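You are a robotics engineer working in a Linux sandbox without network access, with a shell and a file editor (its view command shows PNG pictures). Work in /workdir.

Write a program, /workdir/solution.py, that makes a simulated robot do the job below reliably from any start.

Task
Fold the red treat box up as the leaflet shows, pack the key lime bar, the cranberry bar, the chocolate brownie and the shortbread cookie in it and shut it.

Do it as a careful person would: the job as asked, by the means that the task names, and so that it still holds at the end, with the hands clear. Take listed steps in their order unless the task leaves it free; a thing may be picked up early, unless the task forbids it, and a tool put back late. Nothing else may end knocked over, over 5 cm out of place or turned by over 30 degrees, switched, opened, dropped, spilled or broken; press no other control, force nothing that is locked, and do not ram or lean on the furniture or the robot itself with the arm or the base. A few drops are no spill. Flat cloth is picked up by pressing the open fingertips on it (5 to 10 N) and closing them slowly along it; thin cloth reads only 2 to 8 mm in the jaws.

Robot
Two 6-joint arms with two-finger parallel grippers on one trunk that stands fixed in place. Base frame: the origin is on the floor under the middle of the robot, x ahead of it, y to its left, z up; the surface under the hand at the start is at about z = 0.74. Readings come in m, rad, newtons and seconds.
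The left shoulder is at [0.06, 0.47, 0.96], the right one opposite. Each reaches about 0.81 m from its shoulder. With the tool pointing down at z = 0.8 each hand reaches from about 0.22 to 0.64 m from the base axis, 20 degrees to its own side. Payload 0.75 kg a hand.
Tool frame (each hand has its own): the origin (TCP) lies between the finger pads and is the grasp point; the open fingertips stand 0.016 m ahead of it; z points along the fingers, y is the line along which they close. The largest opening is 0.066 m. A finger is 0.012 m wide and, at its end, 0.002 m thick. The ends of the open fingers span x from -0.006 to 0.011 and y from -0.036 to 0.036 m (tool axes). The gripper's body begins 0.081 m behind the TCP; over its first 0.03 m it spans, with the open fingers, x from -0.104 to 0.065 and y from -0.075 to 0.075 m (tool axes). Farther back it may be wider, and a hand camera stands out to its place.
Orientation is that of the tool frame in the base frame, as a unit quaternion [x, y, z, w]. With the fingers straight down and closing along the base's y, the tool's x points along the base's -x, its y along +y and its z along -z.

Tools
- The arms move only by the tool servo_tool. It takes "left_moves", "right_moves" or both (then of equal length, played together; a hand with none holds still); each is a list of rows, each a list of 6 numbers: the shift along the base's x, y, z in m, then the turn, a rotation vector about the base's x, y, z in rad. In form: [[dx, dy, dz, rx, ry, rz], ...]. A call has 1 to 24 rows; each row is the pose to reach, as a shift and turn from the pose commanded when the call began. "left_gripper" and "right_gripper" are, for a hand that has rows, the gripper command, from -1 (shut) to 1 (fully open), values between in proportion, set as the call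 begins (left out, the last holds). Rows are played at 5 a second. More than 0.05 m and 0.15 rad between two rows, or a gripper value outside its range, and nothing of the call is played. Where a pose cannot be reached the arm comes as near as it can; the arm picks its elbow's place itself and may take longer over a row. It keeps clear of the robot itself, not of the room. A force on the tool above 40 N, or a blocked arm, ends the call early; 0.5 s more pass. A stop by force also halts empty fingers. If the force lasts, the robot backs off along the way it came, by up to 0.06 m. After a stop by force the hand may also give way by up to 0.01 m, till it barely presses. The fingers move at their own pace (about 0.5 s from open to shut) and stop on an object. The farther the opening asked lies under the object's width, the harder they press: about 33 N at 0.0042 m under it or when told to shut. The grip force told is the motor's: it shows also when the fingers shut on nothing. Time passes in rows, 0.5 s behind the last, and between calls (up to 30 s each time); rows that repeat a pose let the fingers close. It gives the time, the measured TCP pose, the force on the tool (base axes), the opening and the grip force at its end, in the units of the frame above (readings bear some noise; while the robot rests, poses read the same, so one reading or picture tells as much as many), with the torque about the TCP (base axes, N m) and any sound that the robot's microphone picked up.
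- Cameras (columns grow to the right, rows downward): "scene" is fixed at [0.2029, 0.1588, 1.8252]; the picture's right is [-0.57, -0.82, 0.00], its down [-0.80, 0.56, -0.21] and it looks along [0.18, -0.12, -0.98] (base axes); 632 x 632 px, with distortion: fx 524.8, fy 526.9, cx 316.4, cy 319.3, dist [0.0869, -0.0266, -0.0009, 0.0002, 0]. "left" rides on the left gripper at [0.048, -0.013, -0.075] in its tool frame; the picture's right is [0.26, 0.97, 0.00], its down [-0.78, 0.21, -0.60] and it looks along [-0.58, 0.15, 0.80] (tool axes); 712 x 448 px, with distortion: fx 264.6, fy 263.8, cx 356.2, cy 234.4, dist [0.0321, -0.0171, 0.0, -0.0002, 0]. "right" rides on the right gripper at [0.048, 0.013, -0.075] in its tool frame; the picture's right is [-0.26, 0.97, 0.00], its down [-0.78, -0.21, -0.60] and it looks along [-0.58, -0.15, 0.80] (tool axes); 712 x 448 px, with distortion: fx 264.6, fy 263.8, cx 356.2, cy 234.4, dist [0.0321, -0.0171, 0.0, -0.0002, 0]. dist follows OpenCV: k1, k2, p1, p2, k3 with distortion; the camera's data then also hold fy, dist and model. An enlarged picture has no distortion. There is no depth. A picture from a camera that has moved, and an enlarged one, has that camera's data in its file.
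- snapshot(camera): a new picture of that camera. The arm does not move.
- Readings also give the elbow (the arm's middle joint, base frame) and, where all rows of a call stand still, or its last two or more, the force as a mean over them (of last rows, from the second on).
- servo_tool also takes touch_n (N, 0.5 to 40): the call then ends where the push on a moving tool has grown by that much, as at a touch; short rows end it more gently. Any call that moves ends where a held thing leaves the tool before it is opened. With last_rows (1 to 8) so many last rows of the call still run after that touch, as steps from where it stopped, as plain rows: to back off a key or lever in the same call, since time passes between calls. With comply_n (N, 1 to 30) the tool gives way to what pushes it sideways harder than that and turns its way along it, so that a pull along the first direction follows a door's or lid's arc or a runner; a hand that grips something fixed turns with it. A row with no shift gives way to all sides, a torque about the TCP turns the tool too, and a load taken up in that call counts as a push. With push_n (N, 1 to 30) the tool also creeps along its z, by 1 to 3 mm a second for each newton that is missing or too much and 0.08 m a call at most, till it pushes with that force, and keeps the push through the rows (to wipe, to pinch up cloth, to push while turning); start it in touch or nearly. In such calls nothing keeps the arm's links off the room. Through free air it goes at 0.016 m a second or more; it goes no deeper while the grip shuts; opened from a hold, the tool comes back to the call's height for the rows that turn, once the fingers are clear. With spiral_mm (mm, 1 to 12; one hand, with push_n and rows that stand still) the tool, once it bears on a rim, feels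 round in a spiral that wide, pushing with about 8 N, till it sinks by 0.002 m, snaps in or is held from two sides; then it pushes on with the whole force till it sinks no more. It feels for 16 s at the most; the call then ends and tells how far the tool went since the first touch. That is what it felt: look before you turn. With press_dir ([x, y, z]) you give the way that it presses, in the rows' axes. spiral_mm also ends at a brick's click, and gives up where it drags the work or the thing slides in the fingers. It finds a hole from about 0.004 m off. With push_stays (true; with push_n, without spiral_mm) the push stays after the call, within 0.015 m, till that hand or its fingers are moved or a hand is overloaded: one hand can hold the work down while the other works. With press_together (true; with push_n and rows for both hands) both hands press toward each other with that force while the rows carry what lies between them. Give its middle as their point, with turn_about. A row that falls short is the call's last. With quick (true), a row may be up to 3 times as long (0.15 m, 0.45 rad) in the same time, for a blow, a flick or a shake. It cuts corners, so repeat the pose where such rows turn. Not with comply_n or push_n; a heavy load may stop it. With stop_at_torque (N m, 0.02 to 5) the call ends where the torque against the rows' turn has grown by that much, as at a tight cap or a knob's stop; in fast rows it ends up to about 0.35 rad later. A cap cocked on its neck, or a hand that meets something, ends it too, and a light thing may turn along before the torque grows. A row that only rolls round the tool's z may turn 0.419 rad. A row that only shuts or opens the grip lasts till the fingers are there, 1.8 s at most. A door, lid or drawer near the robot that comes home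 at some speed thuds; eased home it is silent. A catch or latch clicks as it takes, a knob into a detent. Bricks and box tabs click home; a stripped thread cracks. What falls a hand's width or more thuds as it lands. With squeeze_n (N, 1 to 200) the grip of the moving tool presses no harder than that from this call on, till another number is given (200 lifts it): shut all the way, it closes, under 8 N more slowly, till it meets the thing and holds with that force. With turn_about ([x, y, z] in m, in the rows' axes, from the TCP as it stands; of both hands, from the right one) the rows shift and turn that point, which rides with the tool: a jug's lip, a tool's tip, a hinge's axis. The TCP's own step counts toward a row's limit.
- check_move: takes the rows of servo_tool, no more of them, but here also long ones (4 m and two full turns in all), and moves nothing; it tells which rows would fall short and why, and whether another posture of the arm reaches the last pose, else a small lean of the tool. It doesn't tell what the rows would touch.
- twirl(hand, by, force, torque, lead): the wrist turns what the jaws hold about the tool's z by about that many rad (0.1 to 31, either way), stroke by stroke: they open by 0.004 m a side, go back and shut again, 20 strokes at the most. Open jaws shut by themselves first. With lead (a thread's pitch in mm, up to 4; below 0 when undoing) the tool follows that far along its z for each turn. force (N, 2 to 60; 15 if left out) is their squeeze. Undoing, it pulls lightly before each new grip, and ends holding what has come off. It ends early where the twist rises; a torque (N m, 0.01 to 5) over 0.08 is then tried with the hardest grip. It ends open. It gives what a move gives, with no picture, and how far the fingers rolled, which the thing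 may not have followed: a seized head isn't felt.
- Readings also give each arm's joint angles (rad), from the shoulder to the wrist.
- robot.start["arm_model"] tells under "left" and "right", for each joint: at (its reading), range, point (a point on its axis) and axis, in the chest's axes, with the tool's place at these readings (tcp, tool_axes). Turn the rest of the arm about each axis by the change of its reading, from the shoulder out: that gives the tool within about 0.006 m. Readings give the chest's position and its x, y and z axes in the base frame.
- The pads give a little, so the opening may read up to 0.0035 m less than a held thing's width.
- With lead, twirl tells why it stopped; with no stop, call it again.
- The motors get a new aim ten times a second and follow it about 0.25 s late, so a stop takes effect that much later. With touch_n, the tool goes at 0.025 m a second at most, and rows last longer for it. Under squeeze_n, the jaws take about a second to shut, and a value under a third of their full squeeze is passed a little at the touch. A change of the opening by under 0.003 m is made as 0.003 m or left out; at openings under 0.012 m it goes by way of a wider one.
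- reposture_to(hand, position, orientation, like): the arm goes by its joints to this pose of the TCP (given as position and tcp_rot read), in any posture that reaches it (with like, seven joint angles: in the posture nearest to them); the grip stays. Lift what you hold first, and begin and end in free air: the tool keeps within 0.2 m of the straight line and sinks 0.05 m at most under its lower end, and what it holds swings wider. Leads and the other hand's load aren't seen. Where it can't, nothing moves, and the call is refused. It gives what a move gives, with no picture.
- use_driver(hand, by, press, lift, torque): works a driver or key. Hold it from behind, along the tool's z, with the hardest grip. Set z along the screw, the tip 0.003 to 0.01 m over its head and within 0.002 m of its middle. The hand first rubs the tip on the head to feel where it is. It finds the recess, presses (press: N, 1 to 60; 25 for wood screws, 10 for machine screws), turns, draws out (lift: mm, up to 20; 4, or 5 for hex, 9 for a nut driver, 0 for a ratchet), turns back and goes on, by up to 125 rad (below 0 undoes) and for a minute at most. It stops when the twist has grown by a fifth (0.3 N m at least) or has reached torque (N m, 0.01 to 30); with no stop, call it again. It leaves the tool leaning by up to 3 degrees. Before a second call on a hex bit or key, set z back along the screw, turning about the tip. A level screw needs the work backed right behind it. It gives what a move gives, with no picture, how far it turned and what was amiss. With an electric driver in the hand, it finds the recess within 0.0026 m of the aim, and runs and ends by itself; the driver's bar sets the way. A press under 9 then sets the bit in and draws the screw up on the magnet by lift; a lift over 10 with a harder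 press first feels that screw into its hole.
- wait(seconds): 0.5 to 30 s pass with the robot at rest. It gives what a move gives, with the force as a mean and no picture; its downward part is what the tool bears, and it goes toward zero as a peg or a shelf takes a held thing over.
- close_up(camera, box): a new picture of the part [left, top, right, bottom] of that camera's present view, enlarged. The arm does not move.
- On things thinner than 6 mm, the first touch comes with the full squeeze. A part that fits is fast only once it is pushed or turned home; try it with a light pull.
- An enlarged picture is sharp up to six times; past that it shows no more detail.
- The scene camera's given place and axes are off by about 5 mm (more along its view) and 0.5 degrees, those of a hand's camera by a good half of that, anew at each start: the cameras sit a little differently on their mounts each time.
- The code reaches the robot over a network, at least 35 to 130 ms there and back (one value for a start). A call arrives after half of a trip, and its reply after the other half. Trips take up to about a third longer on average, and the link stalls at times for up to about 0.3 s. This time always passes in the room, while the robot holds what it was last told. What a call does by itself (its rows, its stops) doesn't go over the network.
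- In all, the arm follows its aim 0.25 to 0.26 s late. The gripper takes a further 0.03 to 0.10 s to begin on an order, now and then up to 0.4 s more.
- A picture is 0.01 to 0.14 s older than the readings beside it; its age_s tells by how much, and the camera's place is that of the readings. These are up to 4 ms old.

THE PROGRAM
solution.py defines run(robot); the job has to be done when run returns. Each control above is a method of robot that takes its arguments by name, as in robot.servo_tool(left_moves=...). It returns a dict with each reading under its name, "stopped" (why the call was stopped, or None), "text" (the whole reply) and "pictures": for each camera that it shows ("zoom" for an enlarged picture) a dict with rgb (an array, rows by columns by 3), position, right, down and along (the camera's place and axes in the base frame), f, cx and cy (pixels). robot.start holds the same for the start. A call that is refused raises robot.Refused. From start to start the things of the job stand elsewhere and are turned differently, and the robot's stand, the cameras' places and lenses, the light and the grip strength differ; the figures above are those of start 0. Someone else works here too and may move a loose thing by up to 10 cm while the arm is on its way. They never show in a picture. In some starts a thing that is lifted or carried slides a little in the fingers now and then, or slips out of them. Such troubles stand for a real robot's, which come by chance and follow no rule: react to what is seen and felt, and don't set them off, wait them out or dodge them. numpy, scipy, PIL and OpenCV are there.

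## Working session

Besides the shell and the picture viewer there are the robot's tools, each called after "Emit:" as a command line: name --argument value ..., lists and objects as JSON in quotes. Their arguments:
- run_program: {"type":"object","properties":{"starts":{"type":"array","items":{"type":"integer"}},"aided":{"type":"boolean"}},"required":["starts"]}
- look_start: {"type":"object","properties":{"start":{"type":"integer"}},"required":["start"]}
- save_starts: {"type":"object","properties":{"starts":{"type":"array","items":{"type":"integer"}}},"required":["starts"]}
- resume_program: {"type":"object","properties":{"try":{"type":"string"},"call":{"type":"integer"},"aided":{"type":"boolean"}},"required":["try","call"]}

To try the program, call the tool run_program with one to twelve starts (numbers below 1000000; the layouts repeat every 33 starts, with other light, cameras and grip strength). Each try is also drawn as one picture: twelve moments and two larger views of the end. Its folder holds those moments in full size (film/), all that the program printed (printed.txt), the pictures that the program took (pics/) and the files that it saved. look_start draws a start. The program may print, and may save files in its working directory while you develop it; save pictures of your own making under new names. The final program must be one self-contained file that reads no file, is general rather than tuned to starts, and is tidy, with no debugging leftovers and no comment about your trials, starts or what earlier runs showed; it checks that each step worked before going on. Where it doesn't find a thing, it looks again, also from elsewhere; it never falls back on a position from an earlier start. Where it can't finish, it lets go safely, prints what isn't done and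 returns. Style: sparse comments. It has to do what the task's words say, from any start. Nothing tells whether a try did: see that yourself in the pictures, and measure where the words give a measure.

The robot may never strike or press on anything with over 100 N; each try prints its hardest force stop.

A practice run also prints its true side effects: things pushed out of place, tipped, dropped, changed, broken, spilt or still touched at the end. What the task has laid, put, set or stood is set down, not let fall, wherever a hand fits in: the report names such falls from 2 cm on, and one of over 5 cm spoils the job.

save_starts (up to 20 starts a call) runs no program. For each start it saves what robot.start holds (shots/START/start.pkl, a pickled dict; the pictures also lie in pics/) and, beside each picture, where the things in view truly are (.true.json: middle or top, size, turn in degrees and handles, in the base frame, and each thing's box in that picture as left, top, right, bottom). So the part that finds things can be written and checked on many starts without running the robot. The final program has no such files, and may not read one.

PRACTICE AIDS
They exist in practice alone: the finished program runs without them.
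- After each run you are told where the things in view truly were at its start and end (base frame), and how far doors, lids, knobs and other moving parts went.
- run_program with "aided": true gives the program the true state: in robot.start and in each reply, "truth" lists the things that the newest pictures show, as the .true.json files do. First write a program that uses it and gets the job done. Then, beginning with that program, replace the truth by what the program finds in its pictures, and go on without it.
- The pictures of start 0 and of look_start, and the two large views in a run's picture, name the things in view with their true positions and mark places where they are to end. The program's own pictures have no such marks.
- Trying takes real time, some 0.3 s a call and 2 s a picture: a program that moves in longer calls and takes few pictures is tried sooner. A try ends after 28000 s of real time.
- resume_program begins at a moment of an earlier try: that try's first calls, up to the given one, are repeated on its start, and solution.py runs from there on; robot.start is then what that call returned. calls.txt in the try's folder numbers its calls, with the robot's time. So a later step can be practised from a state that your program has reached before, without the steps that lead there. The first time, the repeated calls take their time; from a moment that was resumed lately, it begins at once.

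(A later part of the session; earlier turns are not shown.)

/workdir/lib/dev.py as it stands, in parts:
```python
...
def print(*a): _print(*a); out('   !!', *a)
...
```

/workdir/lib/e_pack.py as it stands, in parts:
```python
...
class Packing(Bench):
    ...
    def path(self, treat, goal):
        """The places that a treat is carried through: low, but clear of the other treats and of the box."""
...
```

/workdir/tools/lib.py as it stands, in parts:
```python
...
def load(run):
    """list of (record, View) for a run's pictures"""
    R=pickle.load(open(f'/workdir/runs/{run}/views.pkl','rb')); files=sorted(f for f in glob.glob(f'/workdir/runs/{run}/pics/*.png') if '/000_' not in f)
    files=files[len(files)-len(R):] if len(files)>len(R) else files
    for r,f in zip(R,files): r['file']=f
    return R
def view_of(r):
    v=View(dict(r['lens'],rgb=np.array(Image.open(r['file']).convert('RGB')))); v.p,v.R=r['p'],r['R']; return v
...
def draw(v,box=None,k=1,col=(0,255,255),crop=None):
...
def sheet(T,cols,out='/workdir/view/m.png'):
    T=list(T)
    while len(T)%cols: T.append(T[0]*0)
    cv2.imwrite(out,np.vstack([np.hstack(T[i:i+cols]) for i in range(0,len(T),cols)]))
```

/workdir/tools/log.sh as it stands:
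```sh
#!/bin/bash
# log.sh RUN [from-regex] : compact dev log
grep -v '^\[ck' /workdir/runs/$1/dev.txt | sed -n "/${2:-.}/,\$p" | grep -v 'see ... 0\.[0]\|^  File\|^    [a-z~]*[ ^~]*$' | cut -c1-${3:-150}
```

```bash
cd /workdir && cat lib/b_treat.py && ls runs/061_start40 | head -30 && ls runs/061_start40/pics | tail -30 && cat tools/lib.py
```

```text
# ---------------------------------------------------------------- the treats in pictures

# Colours against the wood's, as the logarithms of red over green, blue over green, and green.
SHADES = {"wood": (0, 0, 0), "card": (0.52, 0.33, -0.46), "grey": (-0.32, 0.44, -0.3), "jam": (0.28, -0.66, 0.04),
          "key lime bar": (-0.37, -0.21, 0.6), "cranberry bar": (0.52, 0.53, -0.68),
          "chocolate brownie": (-0.05, 0.28, -0.6), "shortbread cookie": (-0.13, 0, 0.39)}
# Length, width, the depth of the coloured layer, and the place in the box (mm).
TREATS = {"key lime bar": (66, 40, 8, (-38, -28)), "cranberry bar": (66, 40, 8, (38, -28)),
          "chocolate brownie": (48, 48, 18, (-34, 41)), "shortbread cookie": (50, 50, 12, (33, 42))}
TALL = 0.018


class Treat:
    """Place of the middle of a treat's foot, and the heading of its length (rad)."""

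    def __init__(self, name, p, yaw=0.0):
        self.name, self.p, self.yaw = name, np.array(p, float), yaw
        self.length, self.width, self.layer = np.array(TREATS[name][:3]) / 1000
        self.round = "cookie" in name

    def outline(self, margin=0.0):
        if self.round:
            around = np.arange(0, 360, 15)
            return self.p[:2] + np.c_[cos(around), sin(around)] * (self.width / 2 + margin)
        corners = np.array([[1, 1], [-1, 1], [-1, -1], [1, -1]]) * (np.array([self.length, self.width]) / 2 + margin)
        return self.p[:2] + corners @ rot(UP * self.yaw)[:2, :2].T


def log_colours(rgb):
    logs = np.log(rgb + 6.0)
    return np.stack([logs[..., 0] - logs[..., 1], logs[..., 2] - logs[..., 1], logs[..., 1]], -1)


def wood_colour(view):
    colours, seen = top_view(view, TABLE, np.arange(0.3, 0.7, 0.005), np.arange(-0.42, 0.5, 0.005))
    logs = log_colours(colours[seen])
    wooden = (abs(logs[:, 0] - 0.28) < 0.15) & (abs(logs[:, 1] + 0.42) < 0.2)
    return np.median(logs[wooden], 0) if wooden.sum() > 50 else np.array([0.29, -0.4, 4.5])


def shares(colours, wood):
    """For each of the shades, how likely each pixel is to be of it."""
    logs = log_colours(colours) - wood
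    fits = {name: np.exp(-0.5 * (((logs - shade) / [0.07, 0.11, 1.5 if name == "grey" else 0.33]) ** 2).sum(-1))
            for name, shade in SHADES.items()}
    total = sum(fits.values()) + 0.004
    return {name: (fit / total).astype(np.float32) for name, fit in fits.items()}


def stencil(outline, cell, span):
    """The convex hull of these points around (0, 0) as a picture."""
    mask = np.zeros((2 * span + 1,) * 2, np.uint8)
    hull = cv2.convexHull(np.round((outline[:, ::-1] / cell + span) * 16).astype(np.int32))
    return cv2.fillConvexPoly(mask, hull, 255, cv2.LINE_AA, 4).astype(np.float32) / 255


def match_treat(view, name, box, low, high, z, cell, yaws):
    """The best match for the treat with its middle between these corners, and its score (up to 1)."""
    span = int(0.065 / cell)
    xs, ys = (np.arange(a / cell - span, b / cell + span) * cell for a, b in zip(low, high))
    colours, seen = top_view(view, z + TALL, xs, ys)
    share, probe = shares(colours, wood_colour(view)), Treat(name, np.zeros(3))
    # Red away from the box is not card.
    pixels = view.project(np.stack(np.broadcast_arrays(xs[:, None], ys[None, :], z + TALL), -1)).astype(np.float32)
    on_box = cv2.remap(cv2.dilate(view.silhouette(box), np.ones((7, 7))), pixels, None, cv2.INTER_NEAREST)
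    stray = share["card"] * (on_box == 0)
    share["card"], share["cranberry bar"] = share["card"] - stray, share["cranberry bar"] + stray
    blue = np.log(colours[..., 2] + 6)
    icing = cv2.morphologyEx(blue, cv2.MORPH_TOPHAT, np.ones((int(0.006 / cell) * 2 + 1,) * 2)) > 0.22
    topping = (share["jam"] if probe.round else icing.astype(np.float32)) * seen
    body, ground = share[name] * seen, (share["wood"] + share["card"]) * seen
    votes = np.maximum(body, topping * 0.6) - ground * (1 - topping)
    middle = (np.array(low) + high) / 2
    smear = (view.p[:2] - middle) / (view.p[2] - z) * probe.layer * (cell < 0.002)
    best = (-np.inf, None)
    for probe.yaw in [0.0] if probe.round else yaws:
        core, inside, outside = (
            stencil(np.vstack([probe.outline(margin), probe.outline(margin) + smear * (margin >= 0)]), cell, span)
            for margin in (-0.016 if probe.round else -0.009, 0, 0.014))
        rim = outside - inside
        sums = [cv2.matchTemplate(image, shape / shape.sum(), cv2.TM_CCORR) for image, shape in (
            (votes, inside), (body, rim), (body, inside), (ground, rim), (topping, core))]
        scores = sums[0] - sums[1] * rim.sum() / inside.sum()
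        if cell > 0.002:
            scores *= np.minimum(sums[2] * 2.5, 1) * np.minimum(sums[3] * 2, 1) * np.minimum(0.55 + sums[4] * 3, 1)
        if probe.round:
            # In shadow the cookie is as dark as the wood, but its dot of jam still shows.
            around = cv2.matchTemplate(topping, (inside - core) / (inside - core).sum(), cv2.TM_CCORR)
            scores = np.maximum(scores, 0) * 0.6 + sums[4] - 3 * around
        i, j = np.unravel_index(scores.argmax(), scores.shape)
        if scores[i, j] > best[0]:
            best = (scores[i, j], Treat(name, [xs[i + span], ys[j + span], z], probe.yaw))
    return best[1], best[0]


def find_treat(view, name, box, near=None, reach=0.14, z=TABLE):
    """The treat in this view, within reach of a place or anywhere on the table, and how sure that is (0 to 1)."""
    low, high = ((0.22, -0.52), (0.86, 0.62)) if near is None else (near[:2] - reach, near[:2] + reach)
    treat, score = match_treat(view, name, box, low, high, z, 0.003, np.radians(np.arange(0, 180, 15)))
    yaws = treat.yaw + np.radians(np.arange(-24, 25, 3))
    return match_treat(view, name, box, treat.p[:2] - 0.016, treat.p[:2] + 0.016, z, 0.001, yaws)[0], score
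calls.txt
ck_100.pkl
ck_141.pkl
ck_155.pkl
ck_174.pkl
ck_193.pkl
ck_216.pkl
ck_239.pkl
ck_270.pkl
ck_296.pkl
ck_319.pkl
ck_349.pkl
ck_364.pkl
ck_383.pkl
ck_402.pkl
ck_416.pkl
ck_432.pkl
ck_459.pkl
ck_484.pkl
ck_497.pkl
ck_546.pkl
ck_62.pkl
ck_74.pkl
ck_fold_back.pkl
ck_fold_ears.pkl
ck_fold_front.pkl
ck_fold_lid.pkl
ck_fold_sides.pkl
ck_pack.pkl
dev.txt
692_right.json
692_right.png
694_left.json
694_left.png
696_left.json
696_left.png
699_right.json
699_right.png
702_right.json
702_right.png
704_right.json
704_right.png
707_left.json
707_left.png
708_right.json
708_right.png
710_left.json
710_left.png
713_left.json
713_left.png
716_right.json
716_right.png
719_right.json
719_right.png
721_right.json
721_right.png
724_left.json
724_left.png
725_right.json
725_right.png
import sys,pickle,numpy as np,cv2,glob,json,os
from PIL import Image
G={}; exec(compile(''.join(open(f'/workdir/lib/{n}.py').read() for n in ('a_core','b_see','b_treat','c_bench','d_fold','e_pack','f_job')),'solution.py','exec'),G); globals().update({k:v for k,v in G.items() if not k.startswith('__')})
np.set_printoptions(precision=4,suppress=True,linewidth=200)
TRUE = {'near side':'right side','far side':'left side','near front ear':'right front ear','far front ear':'left front ear','near back ear':'right back ear','far back ear':'left back ear','front':'front wall','top':'wall top','inner':'inner wall','back':'back wall','lid':'lid','flap':'lid flap','near wing':'right lid wing','far wing':'left lid wing'}
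def load(run):
    """list of (record, View) for a run's pictures"""
    R=pickle.load(open(f'/workdir/runs/{run}/views.pkl','rb')); files=sorted(f for f in glob.glob(f'/workdir/runs/{run}/pics/*.png') if '/000_' not in f)
    files=files[len(files)-len(R):] if len(files)>len(R) else files
    for r,f in zip(R,files): r['file']=f
    return R
def view_of(r):
    v=View(dict(r['lens'],rgb=np.array(Image.open(r['file']).convert('RGB')))); v.p,v.R=r['p'],r['R']; return v
def box_of(r): return Box(*r['box'][1:])
def true_angles(*rs):
    return {n:r['truth']['red treat box '+t]['now'] for r in rs for n,t in TRUE.items() if 'red treat box '+t in r['truth']}
def draw(v,box=None,k=1,col=(0,255,255),crop=None):
    im=cv2.resize(v.picture['rgb'][...,::-1],None,fx=k,fy=k,interpolation=cv2.INTER_CUBIC).copy()
    if box is not None:
        for s in box.slabs():
            px=v.project(s[:len(s)//2])
            if abs(px).max()<2000: cv2.polylines(im,[np.round(((px+0.5)*k-0.5)*16).astype(np.int32)],True,col,1,cv2.LINE_AA,4)
    if crop is not None:
        px=v.project(crop); c=px.mean(0); w=max(np.ptp(px,axis=0))/2+6; im=cv2.resize(cv2.getRectSubPix(im,(int(2*w*k),int(2*w*k)),tuple(map(float,c*k))),(380,380),interpolation=cv2.INTER_AREA)
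    return im
def sheet(T,cols,out='/workdir/view/m.png'):
    T=list(T)
    while len(T)%cols: T.append(T[0]*0)
    cv2.imwrite(out,np.vstack([np.hstack(T[i:i+cols]) for i in range(0,len(T),cols)]))
```

```bash
cd /workdir && tools/log.sh 061_start40 . 170 | head -150
```

```text
c6 t5 survey [0.4434 0.156  0.74  ] 150.6
c30 t37 calibrate left True [1.1 2.7 3.6 8.1 3.3 1.1 1.6 1.1 5.6 2. ] [ 1.9 -0.3  0.8 -7.  -0.7  0.8] [ 8. -8. -3.]
c50 t62 calibrate right True [ 1.1  1.5 20.3  1.   1.4  2.7  0.8  1.4  1.9  2.4] [-1.2 -0.1 -0.   3.5 -1.7  2. ] [-1. -2.  1.]
  offset [ 0.0026  0.0072 -0.001 ]
   c54 t65 box(-25,-77,-29.3) mm0.025 [0,0]  err(0,0,0.0)
    c56 see key 0.85 [0.517 0.422]  err[-6. -1.] 0
    c56 see cra 0.66 [0.352 0.383]  err[-5.  1.] -1
    c56 see cho 0.52 [0.533 0.514]  err[-8. -0.] -1
    c58 see key 0.75 [0.521 0.422]  err[-2. -1.] 0
    c58 see cho 0.65 [0.538 0.512]  err[-3. -2.] -4
    c61 see sho 0.57 [ 0.438 -0.26 ]  err[-1. -3.] 0
c62 t76 MOVE THE SHORTBREAD COOKIE ASIDE
    plan right sho [ 0.438 -0.26 ] -> [ 0.44 -0.34] ((30, 0, 0), -11)
    c64 see sho 0.76 [ 0.439 -0.258]  err[ 0. -1.] 0
    c66 see sho 0.75 [ 0.439 -0.259]  err[ 0. -2.] 0
    c68 grip w49.3 g4.7
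c74 t97 SLIDE THE BOX INTO PLACE
   c87 t118 box(-7,-14,-6.3) mm0.022 [0,0]  err(-1,-1,-0.0)
   c100 t138 box(1,-4,-2.0) mm0.025 [0,0]  err(-1,-0,-0.4)
c100 t138 PRISE UP THE FAR SIDE
    prise far side False 63/10/23 62/10/15 62/9/25 62/13/25 40/0/30 39/0/29 42/2/25
   c114 t170 box(-0,-3,-2.0) mm0.016 [0,0]  err(-0,-1,-0.3)
   c122 t192  stopped (left hand): the force on the tool passed its limit at 40 N (the readings are from after the stop); the commanded pose is now the measured one
   !! prise up the far side: stopped (left hand): the force on the tool passed its limit at 40 N (the readings are from after the stop); the commanded pose is now the mea
   c127 t197 box(4,-4,-0.3) mm0.017 [0,0]  err(1,-1,-0.1)
    prise far side True 60/10/25 59/9/15 59/10/24 58/12/24 55/11/27 54/10/28 44/13/22
   c141 t228 box(11,-4,1.8) mm0.019 [0,24] fs=24 err(1,-1,-0.1)
c141 t228 PRISE UP THE NEAR SIDE
    prise near side True 56/10/22 55/10/25 55/10/27 55/12/26 48/11/25 44/12/28 44/12/10
   c155 t260 box(7,-5,2.4) mm0.018 [12,25] ns=10 fs=24 err(-0,-1,0.2)
c155 t260 FOLD THE FAR SIDE UP
   c174 t297 box(8,-8,3.1) mm0.023 [11,94] ns=10 fs=90 ffe=-24 err(-0,-1,-0.4)
    gauge fs 93
c174 t297 FOLD THE NEAR SIDE UP
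   c193 t336 box(6,-10,3.0) mm0.028 [95,94] ns=91 fs=90 nfe=-28 ffe=-24 err(-0,-1,-0.3)
    gauge ns 96
    seam ffe 68 0.29
    gauge ffe -21
    seam nfe 62 0.21
    gauge nfe -27
c193 t336 FOLD THE EARS IN
   c216 t393 box(5,-12,3.1) mm0.029 [86,85] ns=82 fs=82 nfe=84 ffe=86 err(-1,-1,-0.4)
    seam ffe 86 2.31
    seam nfe 84 1.91
    seam fbe 106 0.23
    gauge fbe -24
    seam nbe 108 0.14
    gauge nbe -24
c216 t393 FOLD THE EARS IN
   c239 t448 box(5,-12,3.1) mm0.026 [81,80] ns=77 fs=77 nfe=84 ffe=86 err(-1,-1,-0.4)
    seam fbe 90 3.01
    seam nbe 92 2.75
c239 t448 STAND THE FRONT WALL UP
c239 t448 PRISE UP THE INNER
    prise inner True 49/10/23 49/10/22 49/9/29 49/13/29 48/13/30 48/13/28 37/11/12
   c255 t482 box(5,-6,3.3) mm0.025 [81,80] ns=77 fs=77 nfe=84 ffe=86 inner=8 err(-0,-1,-0.6)
   c270 t512 box(2,-8,3.0) mm0.160 [80,82] ns=77 fs=77 nfe=84 ffe=86 front=45 inner=12 err(0,-1,-0.4)
    gauge front 48
c270 t512 CREASE THE FRONT WALL'S TOP
   c296 t565 box(2,-9,3.4) mm0.028 [95,95] ns=91 fs=90 nfe=88 ffe=87 front=52 top=57 inner=15 err(-0,-2,0.3)
    gauge top 63
c296 t565 LOCK THE FRONT WALL'S TABS
   c308 t590 click, click 
   c319 t604 box(0,-12,3.2) mm0.022 [94,96] ns=91 fs=90 nfe=90 ffe=90 front=90 top=80 inner=99 err(1,-1,0.5)
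    gauge front 96
c319 t604 PRISE UP THE FAR WING
    prise far wing False 60/10/27 60/10/16 60/10/28 59/13/28 51/10/22 37/0/28 39/1/26
   c334 t637 box(-1,-11,2.5) mm0.021 [94,95] ns=91 fs=90 nfe=90 ffe=90 front=90 top=80 inner=99 err(0,-1,0.2)
    prise far wing True 59/10/24 58/10/16 58/10/27 58/16/27 49/10/25 42/9/23 42/8/23
   c349 t669 box(2,-10,1.0) mm0.022 [94,96] ns=91 fs=90 nfe=90 ffe=90 front=90 top=80 inner=99 fw=22 err(2,-1,-0.4)
c349 t669 PRISE UP THE NEAR WING
    prise near wing True 55/10/30 55/9/26 55/10/28 55/13/30 43/11/29 43/12/29 42/7/12
   c364 t702 box(1,-14,1.6) mm0.022 [94,95] ns=91 fs=90 nfe=90 ffe=90 front=90 top=80 inner=99 nw=15 err(1,-0,0.1)
c364 t702 FOLD THE FAR WING UP
   c383 t739 box(-5,-10,-1.9) mm0.032 [95,94] ns=91 fs=90 nfe=90 ffe=90 front=90 top=80 inner=99 fw=95 err(0,-1,-0.5)
    gauge fw 102
c383 t739 FOLD THE NEAR WING UP
   c402 t778 box(-7,-7,-1.4) mm0.049 [93,96] ns=91 nfe=90 ffe=90 front=90 top=80 inner=99 nw=96 fw=95 err(1,-1,0.0)
    gauge nw 102
c402 t778 PRISE UP THE FLAP
    prise flap True 58/10/27 58/10/24 58/10/29 58/13/28 43/12/27 43/12/27 41/8/11
   c416 t812 box(-8,-13,-1.2) mm0.051 [94,95] ns=91 fs=90 nfe=90 ffe=90 front=90 top=80 inner=99 flap=14 nw=96 fw=95 err(1,-0,-0.1)
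c416 t812 FOLD THE FLAP UP
   c432 t847 box(-9,-12,-1.0) mm0.063 [94,96] ns=91 fs=90 nfe=90 ffe=90 front=90 top=80 inner=99 flap=73 nw=96 fw=95 err(0,0,-0.3)
    gauge flap 66
c432 t847 STAND THE BACK WALL UP
   c459 t910 box(-11,-17,0.6) mm0.040 [94,96] ns=91 fs=90 nfe=90 ffe=90 front=89 top=94 inner=85 flap=71 nw=87 err(-0,-1,0.1)
    gauge back 42
c459 t910 PACK THE KEY LIME BAR
    plan left key [0.517 0.422] -> [0.462 0.131] ((180, 0, 0), -38)
    c461 see key 0.67 [0.521 0.421]  err[-2. -2.] 0
    c461 see cho 0.44 [0.538 0.512]  err[-3. -2.] -1
   !! pack the key lime bar: the key lime bar is no longer there
   c467 t918 box(-10,-17,0.6) mm0.125 [96,93] ns=91 fs=90 nfe=90 ffe=90 front=89 top=94 inner=85 flap=71 nw=87 err(-2,-1,0.0)
    c469 see key 0.82 [0.438 0.446]  err[-5. -1.] -1
    plan left key [0.438 0.446] -> [0.463 0.13 ] ((180, 0, 0), -38)
    c472 see key 0.67 [0.441 0.444]  err[-2. -3.] -1
    c472 see cho 0.40 [0.535 0.509]  err[-6. -5.] -10
    c472 see cra 0.55 [0.354 0.382]  err[-3. -0.] -1
    c474 see key 0.64 [0.441 0.443]  err[-2. -4.] 2
    c476 grip w39.4 g4.3
   c484 t946 box(-10,-17,0.6) mm0.160 [96,94] ns=91 fs=90 nfe=90 ffe=90 front=89 top=94 inner=85 flap=71 nw=87 err(-2,-1,0.0)
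c484 t946 PACK THE CRANBERRY BAR
    plan left cra [0.352 0.383] -> [0.387 0.13 ] ((180, 0, 0), 31)
    c486 see cra 0.64 [0.355 0.379]  err[-2. -3.] -1
    c488 see cra 0.63 [0.354 0.378]  err[-3. -4.] -1
    c490 grip w39.2 g4.7
   c497 t970 box(-7,-18,1.0) mm0.085 [95,93] ns=90 fs=90 nfe=90 ffe=90 front=89 top=94 inner=85 flap=71 nw=87 err(-1,-1,-0.3)
c497 t970 PACK THE CHOCOLATE BROWNIE
    plan left cho [0.538 0.512] -> [0.457 0.063] None
    plan left cho [0.538 0.512] -> [0.54 0.47] ((0, 30, 8), -60)
    c499 see cho 0.47 [0.539 0.505]  err[-2. -9.] 2
    c501 see cho 0.64 [0.539 0.502]  err[ -2. -12.] 2
    c503 grip w41.5 g3.3
   c511 t993 box(-9,-18,1.1) mm0.082 [94,95] ns=90 fs=90 nfe=90 ffe=90 front=89 top=94 inner=85 flap=71 nw=87 err(0,-1,-0.4)
    plan left cho [0.54 0.47] -> [0.459 0.063] ((270, 0, 0), 1)
    c513 see cho 0.57 [0.549 0.475]  err[-1. -3.] 6
    c515 see cho 0.56 [0.55  0.474]  err[ 0. -4.] 9
    c517 grip w45.1 g2.4
   c518 t1006  stopped in row 5 (left hand): the held thing left the tool; the commanded pose is now the measured one
    c519 grip w0.6 g0.1
   !! pack the chocolate brownie: stopped in row 5 (left hand): the held thing left the tool; the commanded pose is now the measured one
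   c525 t1013 box(-9,-18,1.0) mm0.083 [93,96] ns=90 fs=90 nfe=90 ffe=90 front=89 top=94 inner=85 flap=71 nw=87 err(1,-1,-0.3)
    c528 see cho 0.55 [0.541 0.479]  err[-8. -2.] 2
    plan left cho [0.541 0.479] -> [0.459 0.062] ((270, 0, 0), -14)
    c534 see cho 0.55 [0.548 0.479]  err[-1. -2.] 5
    c536 see cho 0.52 [0.548 0.477]  err[-1. -4.] 8
    c538 grip w41.3 g3.6
   c546 t1045 box(-9,-18,1.0) mm0.104 [93,95] ns=90 fs=90 nfe=90 ffe=90 front=89 top=94 inner=85 flap=71 nw=87 err(0,-1,-0.4)
c546 t1045 PACK THE SHORTBREAD COOKIE
    plan right sho [ 0.44 -0.34] -> [0.392 0.06 ] ((150, 22, 0), -78)
    c548 see sho 0.37 [ 0.443 -0.342]  err[ 1. -2.] 0
   !! pack the shortbread cookie: the shortbread cookie is no longer there
   c554 t1054 box(-10,-17,0.9) mm0.105 [92,97] ns=90 fs=90 nfe=90 ffe=90 front=89 top=94 inner=85 flap=71 nw=87 err(1,-2,-0.3)
    c561 see sho 0.59 [ 0.44  -0.343]  err[-2. -3.] 0
    plan right sho [ 0.44  -0.343] -> [0.393 0.06 ] ((180, 22, 0), -89)
    c564 see sho 0.33 [ 0.443 -0.341]  err[ 1. -1.] 0
   !! pack the shortbread cookie: the shortbread cookie is no longer there
   c570 t1073 box(-9,-18,1.0) mm0.105 [93,96] ns=90 fs=90 nfe=90 ffe=90 front=89 top=94 inner=85 flap=71 nw=87 err(0,-1,-0.4)
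    c577 see sho 0.59 [ 0.441 -0.343]  err[-1. -3.] 0
    plan right sho [ 0.441 -0.343] -> [0.391 0.061] ((180, 22, 0), -89)
    c580 see sho 0.35 [ 0.443 -0.341]  err[ 1. -1.] 0
   !! pack the shortbread cookie: the shortbread cookie is no longer there
   c586 t1092 box(-9,-18,1.1) mm0.103 [94,95] ns=90 fs=90 nfe=90 ffe=90 front=89 top=94 inner=85 flap=71 nw=87 err(0,-1,-0.5)
    c593 see sho 0.59 [ 0.44  -0.343]  err[-2. -3.] 0
    plan right sho [ 0.44  -0.343] -> [0.392 0.06 ] ((180, 22, 0), -89)
    c596 see sho 0.36 [ 0.443 -0.341]  err[ 1. -1.] 0
   !! pack the shortbread cookie: the shortbread cookie is no longer there
   c602 t1110 box(-8,-19,1.3) mm0.103 [94,95] ns=90 fs=90 nfe=90 ffe=90 front=89 top=94 inner=85 flap=71 nw=87 err(-0,-0,-0.7)
    c609 see sho 0.60 [ 0.44  -0.343]  err[-2. -3.] 0
```

```bash
cd /workdir && cat > /tmp/c1.py <<'EOF'
import sys; sys.path.insert(0,'/workdir/tools')
from lib import *
R=load('061_start40')
print(R[0].keys())
T=[]
for r in R:
    if 546<=r['call']<=570: print(r['call'], r['file'], r.get('camera'))
EOF
python3 /tmp/c1.py; cat lib/f_job.py
```

```text
dict_keys(['n', 'camera', 'p', 'R', 'lens', 'box', 'who', 'truth', 'off', 'file'])


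# ---------------------------------------------------------------- the job

class Job(Folding, Packing):
    """The steps of the job, each repeated till it is seen or felt to have worked."""

    def get_ready(self):
        for _ in range(3):
            self.survey()
            if all(self.calibrate(hand) for hand in HANDS):
                break
        else:
            raise Trouble("the arms could not be calibrated")
        # From here on, places are reckoned from the arms rather than from the scene camera.
        common = (self.body["left"].shift + self.body["right"].shift) * [0.5, 0.5, 0]
        for arm in self.body.arms.values():
            arm.shift = arm.shift - common
        self.box.p -= common
        self.stand_back()
        self.locate()
        self.search(list(TREATS))
        self.make_room()

    def in_place(self, shift, turn):
        return np.linalg.norm(self.box.p - PLACE.p) < shift and abs(self.box.yaw - PLACE.yaw) < turn

    def make_room(self, slack=0.012):
        """Moves the treats out of the way, and the box to where both hands can work on it."""
        def in_the_way(name):
            room = self.room()
            return name not in self.treats or any(depth_in(room, point) > 0 for point in self.treats[name].outline())

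        for name in TREATS:
            if name not in self.packed and in_the_way(name):
                self.attempt(f"move the {name} aside", lambda _: self.park(name, self.room()),
                             lambda: not in_the_way(name), 5)
        if not self.in_place(slack, slack * 4):
            self.attempt("slide the box into place", lambda _: self.drag_box(),
                         lambda: self.locate() or self.in_place(0.015, 0.07), 8)

    def step(self, what, action, done, tries=4):
        """A step on the box, which is brought back first if it has been shifted far."""
        def act(count):
            if (count or not self.in_place(0.019, 0.12)) and self.box.angles["lid"] < 20:
                self.make_room(0.012 if count < 2 else 0.007)
            action(count)

        self.attempt(what, act, lambda: self.locate() or done(), tries)

    def prise_up(self, name, hand, along, axes, span, tilt, width=None):
        def action(count):
            crease = Crease(self.box, name, along, width)
            held = self.prise(hand, crease, self.tool(*axes), span, tilt, (15, 17, 13)[count % 3])
            self.box.angles[name] = PRISED * held

        self.box.angles[name] = 0
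        self.step(f"prise up the {name}", action, lambda: self.box.angles[name], 8)

    def fold_flaps(self, *names):
        def prise(name, flap):
            self.prise_up(name, flap.hand, flap.prise_at, (*flap.prise_lean, flap.camera), flap.span, 24)

        def fold(name, flap):
            if self.box.angles[name] < PRISED / 2:
                prise(name, flap)
            self.pin(OTHER[flap.hand], flap.pin_at)
            axes = self.tool(*flap.fold_lean, flap.camera)
            self.overfold(flap.hand, Crease(self.box, name, flap.fold_at), axes, flap.over)
            self.box.angles |= {name: flap.stays} | {ear: -20 for ear in NAMES if PANELS[ear][0] == name}

        for name in names:
            prise(name, FLAPS[name])
        for name in names:
            self.step(f"fold the {name} up", lambda _: fold(name, FLAPS[name]),
                      lambda: self.stands(name, FLAPS[name].stays, 20))

    def fold_sides(self):
        self.fold_flaps("far side", "near side")

    def ear_angle(self, name):
        """An ear that is folded in shows only by its cut edges."""
        angle, clarity = gauge_ear(self.views, self.box, name)
        if clarity <= 0.9:
            angle = gauge(self.views, self.box.folded({name: 0}), name, -60, 30) or 1
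        self.box.angles[name] = angle
        return angle

    def fold_ears(self):
        for hand, end, pin_at, over, least in (("left", -1, 50, 152, 78), ("right", 1, -108, 165, 88)):
            ears = {f"{SIDES[side]} {'front' if end < 0 else 'back'} ear": side for side in (-1, 1)}

            def action(count):
                self.pin(OTHER[hand], pin_at)
                for name, side in ears.items():
                    if self.box.angles[name] < least:
                        self.fold_ear(hand, side, end, self.box.angles[name], over + count * 2)
                        self.box.angles[name] = over * 0.6

            for name in ears:
                self.ear_angle(name)
            self.step("fold the ears in", action, lambda: min([self.ear_angle(name) for name in ears]) >= least)

    def fold_front(self):
        def stand_up(count):
            if count == 2 or not self.box.angles["inner"]:
                self.prise_up("inner", "left", 0, (8, 0, (1, 0)), 0.048, 30, 0.0449)
            self.pin("right", 62, 42)
            self.raise_front()

        def crease(_):
            self.pin("right", 62, 42)
            self.square_sides()
            self.crease_top()
            self.box.angles |= {"front": 50, "top": 55, "inner": 15}

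        def lock(_):
            self.pin("right", 62, 42)
            self.roll_front()
            self.seat_tabs()
            if self.body.clicks:
                self.box.angles |= {name: 90 for name in NAMES if "front" in name} | {"top": 82, "inner": 98}

        self.step("stand the front wall up", stand_up, lambda: self.stands("front", 45, 20))
        self.step("crease the front wall's top", crease, lambda: self.box.angles["top"] and self.stands("top", 55, 10))
        self.body.clicks = 0
        self.step("lock the front wall's tabs", lock, lambda: self.body.clicks and self.stands("front", 90, 15))

    def fold_lid(self):
        self.fold_flaps("far wing", "near wing")
        self.fold_flaps("flap")

    def fold_back(self):
        def action(_):
            self.pin_front(18)
            if self.box.angles["back"] < 20:
                self.lift_lid()
                self.box.angles["back"] = 28
            self.raise_back()
            self.box.angles["back"] = 48

        self.step("stand the back wall up", action, lambda: self.stands("back", 48, 9))

    def pack(self):
        for _ in range(3):
            for name in TREATS:
                if name not in self.packed:
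                    self.attempt(f"pack the {name}", lambda _: self.stow(name),
                                 lambda: self.locate() or name in self.packed, 8)
            self.look_inside()
            if len(self.packed) == len(TREATS):
                return
        raise Trouble("not all the treats are seen in the box")

    def shut(self):
        def action(_):
            self.swing_lid()
            self.tuck_flap()
            self.box.angles |= {"back": 90, "lid": 90, "flap": 90}

        self.step("shut the lid", action, lambda: self.stands("lid", 90, 7))


def run(robot):
    job = Job(robot)
    steps = [("make ready", job.get_ready), ("fold the sides", job.fold_sides), ("fold the ears", job.fold_ears),
             ("fold the front wall", job.fold_front), ("fold the lid's wings and flap", job.fold_lid),
             ("fold the back wall", job.fold_back), ("pack the treats", job.pack), ("shut the box", job.shut)]
    for i, (_, step) in enumerate(steps):
        try:
            step()
        except Trouble as trouble:
            job.stand_back()
            print(f"Stopped: {trouble}. Not done: {', '.join(what for what, _ in steps[i:])}.")
            return
    print("The box is folded, packed and shut.")Traceback (most recent call last):
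  File "/tmp/c1.py", line 7, in <module>
    if 546<=r['call']<=570: print(r['call'], r['file'], r.get('camera'))
            ~^^^^^^^^
KeyError: 'call'
```

```bash
cd /workdir && cat > /tmp/c1.py <<'EOF'
import sys; sys.path.insert(0,'/workdir/tools')
from lib import *
R=load('061_start40')
T=[]
for r in R:
    if 546<=r['n']<=570: print(r['n'], r['file'], r.get('camera'), r['who'])
    if r['n'] in (548,550,564,566):
        v=view_of(r); T.append(draw(v))
sheet(T,2)
EOF
python3 /tmp/c1.py
```

```text
546 /workdir/runs/061_start40/pics/602_right.png right locate
548 /workdir/runs/061_start40/pics/604_right.png right move_treat
550 /workdir/runs/061_start40/pics/606_right.png right move_treat
553 /workdir/runs/061_start40/pics/609_left.png left locate
554 /workdir/runs/061_start40/pics/610_right.png right locate
556 /workdir/runs/061_start40/pics/613_left.png left search
558 /workdir/runs/061_start40/pics/615_left.png left search
561 /workdir/runs/061_start40/pics/618_right.png right search
564 /workdir/runs/061_start40/pics/621_right.png right move_treat
566 /workdir/runs/061_start40/pics/623_right.png right move_treat
569 /workdir/runs/061_start40/pics/626_left.png left locate
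570 /workdir/runs/061_start40/pics/627_right.png right locate
```

View /workdir/view/m.png

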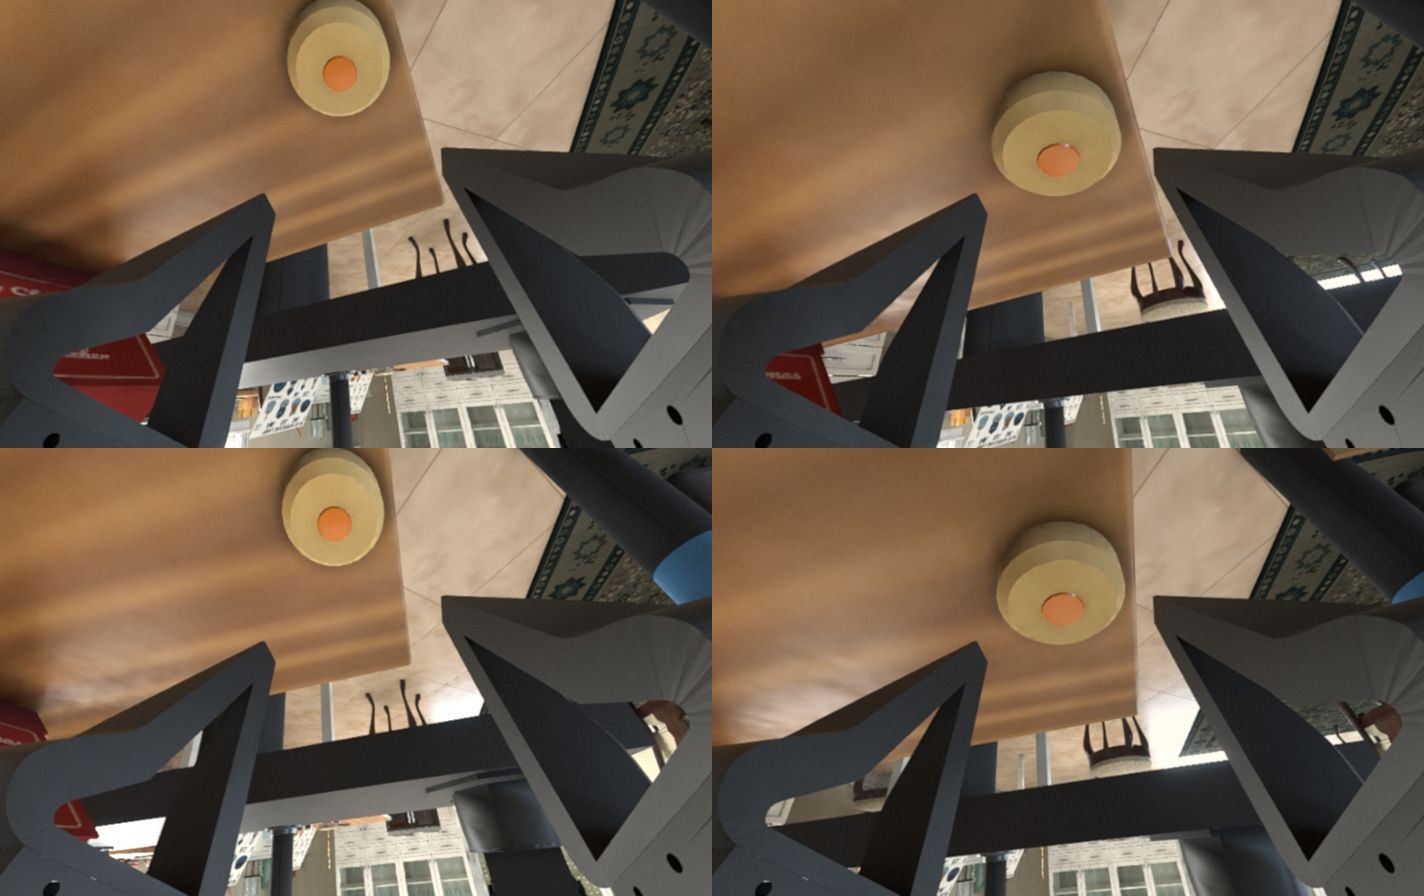

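```bash
cd /workdir && cat lib/c_bench.py
```

```text
# ---------------------------------------------------------------- looking and basic moves

PLACE = Box([0.415, 0.085, TABLE], rot(UP * np.pi))
OTHER = {"left": "right", "right": "left"}
INWARD = {"left": 1, "right": -1}
RESTS = {"left": (15, -250, -12), "right": (0, 445, 0)}
MAP_X, MAP_Y = np.arange(0.2, 0.9, 0.005), np.arange(-0.6, 0.7, 0.005)


def leaning(arm, p, tilt, aside=0, roll=0):
    """Tool axes at p, tilted away from the shoulder and to the left, then rolled (degrees)."""
    out = unit((p - arm.shoulder) * [1, 1, 0])
    left = cross(UP, out)
    z = unit(out * np.tan(np.radians(tilt)) + left * np.tan(np.radians(aside)) - UP)
    return rot(-z * np.radians(roll)) @ frame(z, left)


def touching(p, axes, force=(0, 0, 0)):
    """The pose at which the lower corner of slanted fingertips is as high as p."""
    return Pose(p + UP * 0.0045 * abs(axes[2, 0]), axes, force)


class Bench:
    """Both arms, their cameras, and what is known of the box and the treats."""

    def __init__(self, robot):
        self.body = Body(robot)
        self.box, self.treats, self.packed, self.views = PLACE, {}, set(), []
        self.table, self.edge = np.zeros((len(MAP_X), len(MAP_Y)), np.uint8), 0.43

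    def view(self, camera, part=None):
        """A new picture, with a hand's camera where it truly is."""
        view = View(self.body.look(camera, part))
        if camera in HANDS:
            arm = self.body[camera]
            view.p, view.R = arm.camera(arm.read)
        return view

    def chart(self, view):
        """Adds to the map of where the table is open from above."""
        colours, seen = top_view(view, TABLE, MAP_X, MAP_Y)
        wood = seen & (shares(colours, wood_colour(view))["wood"] > 0.5)
        self.table |= cv2.morphologyEx(wood.astype(np.uint8), cv2.MORPH_OPEN, np.ones((5, 5)))
        things = [corners[:, :2] for corners in self.box.slabs()]
        things += [treat.outline(0.012) for treat in self.treats.values()]
        self.table |= painted(self.table.shape, [(xy - [MAP_X[0], MAP_Y[0]])[:, ::-1] / 0.005 for xy in things]) > 0
        self.edge = MAP_Y[self.table[abs(MAP_X - 0.5) < 0.1].mean(0) > 0.75].max(initial=self.edge)

    def margins(self, points):
        """How far within the open table these places are; negative beyond it."""
        table = cv2.morphologyEx(self.table, cv2.MORPH_CLOSE, np.ones((7, 7)))
        depth = cv2.distanceTransform(table, cv2.DIST_L2, 3) - cv2.distanceTransform(1 - table, cv2.DIST_L2, 3)
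        cells = np.round((points[..., :2] - [MAP_X[0], MAP_Y[0]]) / 0.005).astype(int)
        cells = np.clip(cells, 0, np.array(table.shape) - 1)
        return depth[cells[..., 0], cells[..., 1]] * 0.005

    def intrusion(self, hand, q):
        """How much too near the arm comes to the tall furniture that stands at the table's left edge."""
        corners = self.body[hand].corners(q)
        return max(np.minimum(corners[:, 0] - 0.38, corners[:, 1] - self.edge + 0.02).max(), 0)

    def travel(self, hand, q):
        """Goes to q through free air: straight, or by way of postures higher up and farther from the left edge."""
        arm, ways = self.body[hand], []
        if self.intrusion(hand, arm.read) > 0.008:
            here = arm.actual()
            self.body.move(**{hand: [(here.shifted([-0.04, min(0.29 - here.p[1], 0), 0]), 0.02)]})
        for rise, swing in ((0, 0), (0.1, 0), (0.1, 0.12), (0.2, 0), (0.2, 0.25), (0.3, 0), (0.3, 0.35),
                            (0.45, 0), (0.45, 0.35)):
            by = np.array([-swing * arm.sense, -rise, 0, 0, 0, 0])
            way = [arm.read, arm.read + by, q + by, q] if rise else [arm.read, q]
            postures = np.vstack([np.linspace(a, b, 12) for a, b in zip(way, way[1:])])
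            lows = [-arm.pose(posture).p[2] for posture in postures]
            intrusions = [self.intrusion(hand, posture) for posture in postures]
            fault = sum(max(max(values) - max(values[0], values[-1]) - 0.008, 0) for values in (lows, intrusions))
            ways.append((fault, way))
        for fault, way in sorted(ways, key=lambda pair: pair[0]):
            if fault < 0.008:
                try:
                    for goal in way[1:]:
                        self.body.anchor(hand, goal)
                    return
                except Refusal:
                    pass
        raise Trouble(f"the {hand} arm finds no way")

    def rest(self, *hands):
        """Parks the hands beyond the box's ends, from where their cameras see all of it between the open fingers."""
        for hand in hands:
            arm, (x, y, lean) = self.body[hand], RESTS[hand]
            axes = frame(PLACE.way(0, sin(lean), -cos(lean)), PLACE.way(-INWARD[hand], 0))
            q = arm.solve(Pose(PLACE.at(x, y, 210), axes))
            if abs(q - arm.read).max() > 0.04:
                self.travel(hand, q)
            self.body.open(hand, 0.066)

    def stand_back(self):
        """Lets go of the box and brings both hands to rest."""
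        for hand in HANDS:
            arm = self.body[hand]
            for _ in range(3):
                try:
                    if arm.actual().p[2] < TABLE + 0.06:
                        self.lift(hand)
                    self.rest(hand)
                    break
                except Trouble as trouble:
                    print(f"the {hand} hand is held up: {trouble}")

    def back_out(self):
        """Draws hands that may be caught in the box back along their fingers."""
        for hand, arm in self.body.arms.items():
            here = arm.actual()
            if here.p[2] < TABLE + 0.17 and np.linalg.norm(self.box.cloud() - here.p, axis=1).min() < 0.04:
                with suppress(Trouble):
                    if 0.002 < arm.opening < 0.03:
                        self.body.open(hand, 0.04)
                    self.body.move(**{hand: [here, (here.shifted(here.R[:, 2] * -0.05), 0.01)]})

    def attempt(self, what, action, done, tries=4):
        """Repeats an action till it is seen to have worked."""
        for count in range(tries):
            try:
                action(count)
            except Trouble as trouble:
                print(f"{what}: {trouble}")
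                self.back_out()
            self.stand_back()
            if done():
                return
        raise Trouble(f"could not {what}")

    def survey(self):
        """Finds the flat box with the scene camera, before and after the arms have moved."""
        views = []
        for _ in range(2):
            whole = self.view("scene")
            corners = whole.project([[x, y, TABLE] for x in (0.2, 0.68) for y in (-0.32, 0.42)])
            part = np.clip([corners.min(0), corners.max(0)], 0, np.array(whole.rgb.shape[1::-1]) - 1).ravel()
            views += [whole, self.view("scene", part)]
            self.rest(*HANDS[::-1])
        self.box, share = find_box(views[::2], PLACE, range(-90, 90, 3))
        if share < 0.3:
            self.box, share = find_box([self.view(hand) for hand in HANDS], PLACE, range(-90, 90, 3))
            if share < 0.3:
                raise Trouble("the flat box was not found")
        self.box = fit_box(views[1::2], self.box, reaches=(16, 10, 6, 4, 3, 3))[0]
        for view in views[::2]:
            self.chart(view)

    def calibrate(self, hand):
        """Finds the arm's errors from pictures of the flat box. Tells whether they agree."""
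        arm, sightings, misfits, turn = self.body[hand], [], np.zeros(0), INWARD[hand]
        postures = [arm.aim]
        for along, height, tilt, aside, roll in (
                (60, 0.2, 0, 0, 0), (60, 0.12, 25, 20, -40), (20, 0.16, 15, -25, -85), (40, 0.1, 35, 0, -15),
                (0, 0.13, 20, 25, 45), (30, 0.17, 10, 0, 90), (60, 0.1, 0, -20, 30), (0, 0.2, 30, 0, 140),
                (-30, 0.09, 30, 0, 0)):
            target = self.box.at(0, 40 - turn * along)
            for extra in range(0, 30, 5):
                R = leaning(arm, target, tilt + extra, turn * aside, turn * roll)
                sight = R @ unit([-0.2, 0, 1])
                q = arm.solve(Pose(np.clip(target + sight * height / sight[2], [0.33, -1, 0], [0.46, 1, 2]), R))
                if q is not None and abs(q[4]) > 0.25 and not self.intrusion(hand, q):
                    postures.insert(-1, q)
                    break
        self.body.open(hand, 0.066)
        for q in postures:
            self.travel(hand, q)
            view = self.view(hand)
            information, count = fit_view(view, self.box, (36, 28, 20, 12, 6, 4, 3, 3)[min(len(sightings), 2):])
            if count > 60:
                sightings.append((arm.read, view.p, view.R, np.linalg.inv(information)))
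                misfits = arm.calibrate(sightings)
        return (misfits < 4).sum() >= 7

    def locate(self):
        """Finds the box anew in both hands' pictures."""
        self.views = [self.view(hand) for hand in HANDS]
        self.refit()
        nearby, doubt = self.box, mismatch(self.views, self.box)
        if doubt > 0.06:
            self.box = find_box(self.views, self.box, range(-48, 49, 4))[0]
            self.refit()
            if mismatch(self.views, self.box) > doubt - 0.01 - 0.8 * np.linalg.norm(self.box.p - nearby.p):
                self.box = nearby

    def refit(self):
        """Fits the box's place to the last pictures, and the angles of those creases that they show well."""
        bent = [name for name in NAMES if self.box.angles[name]]
        box, spread, _ = fit_box(self.views, self.box, bent, bend=8, reaches=(12, 8, 5, 3, 3))
        shown = {name: box.angles[name] for name, doubt in zip(bent, spread[3:])
                 if doubt < 1 and name.endswith(("side", "back"))}
        self.box = Box(box.p, box.R, self.box.angles | shown)

    def stands(self, name, angle, slack, low=0):
        """Whether the last pictures show this crease within slack of the angle, or past it."""
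        self.box.angles[name] = angle
        seen = gauge(self.views, self.box, name, low, angle + 15)
        if seen < angle - slack:
            self.box.angles[name] = seen
        self.refit()
        return seen >= angle - slack

    def tool(self, lean_x, lean_y, camera):
        """Tool axes with the fingers slanted along the box's x and y (degrees), the hand camera on that side."""
        fingers = self.box.way(*np.tan(np.radians([lean_x, lean_y])), -1)
        return frame(fingers, cross(fingers, self.box.way(*camera)))

    def approach(self, hand, pose, opening, height=0.05):
        """Brings the hand over the pose, with its fingers this far apart."""
        q = self.body[hand].solve(pose.shifted(UP * height))
        if q is None:
            raise Trouble(f"the {hand} hand cannot reach {np.round(pose.p, 3)}")
        self.body.open(hand, opening)
        self.travel(hand, q)

    def press(self, force, **poses):
        self.body.move(**{hand: [pose.shifted(UP * 0.008), (pose, 0.004), pose.pressing(-UP * force)]
                          for hand, pose in poses.items()})

    def lift(self, *hands, height=0.07):
        """Eases off where the hands are, and raises them."""
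        spots = {hand: Pose(self.body[hand].actual().p, self.body[hand].goal().R) for hand in hands}
        self.body.move(**{hand: [here, (here.shifted(UP * 0.008), 0.004), here.shifted(UP * height)]
                          for hand, here in spots.items()})
```

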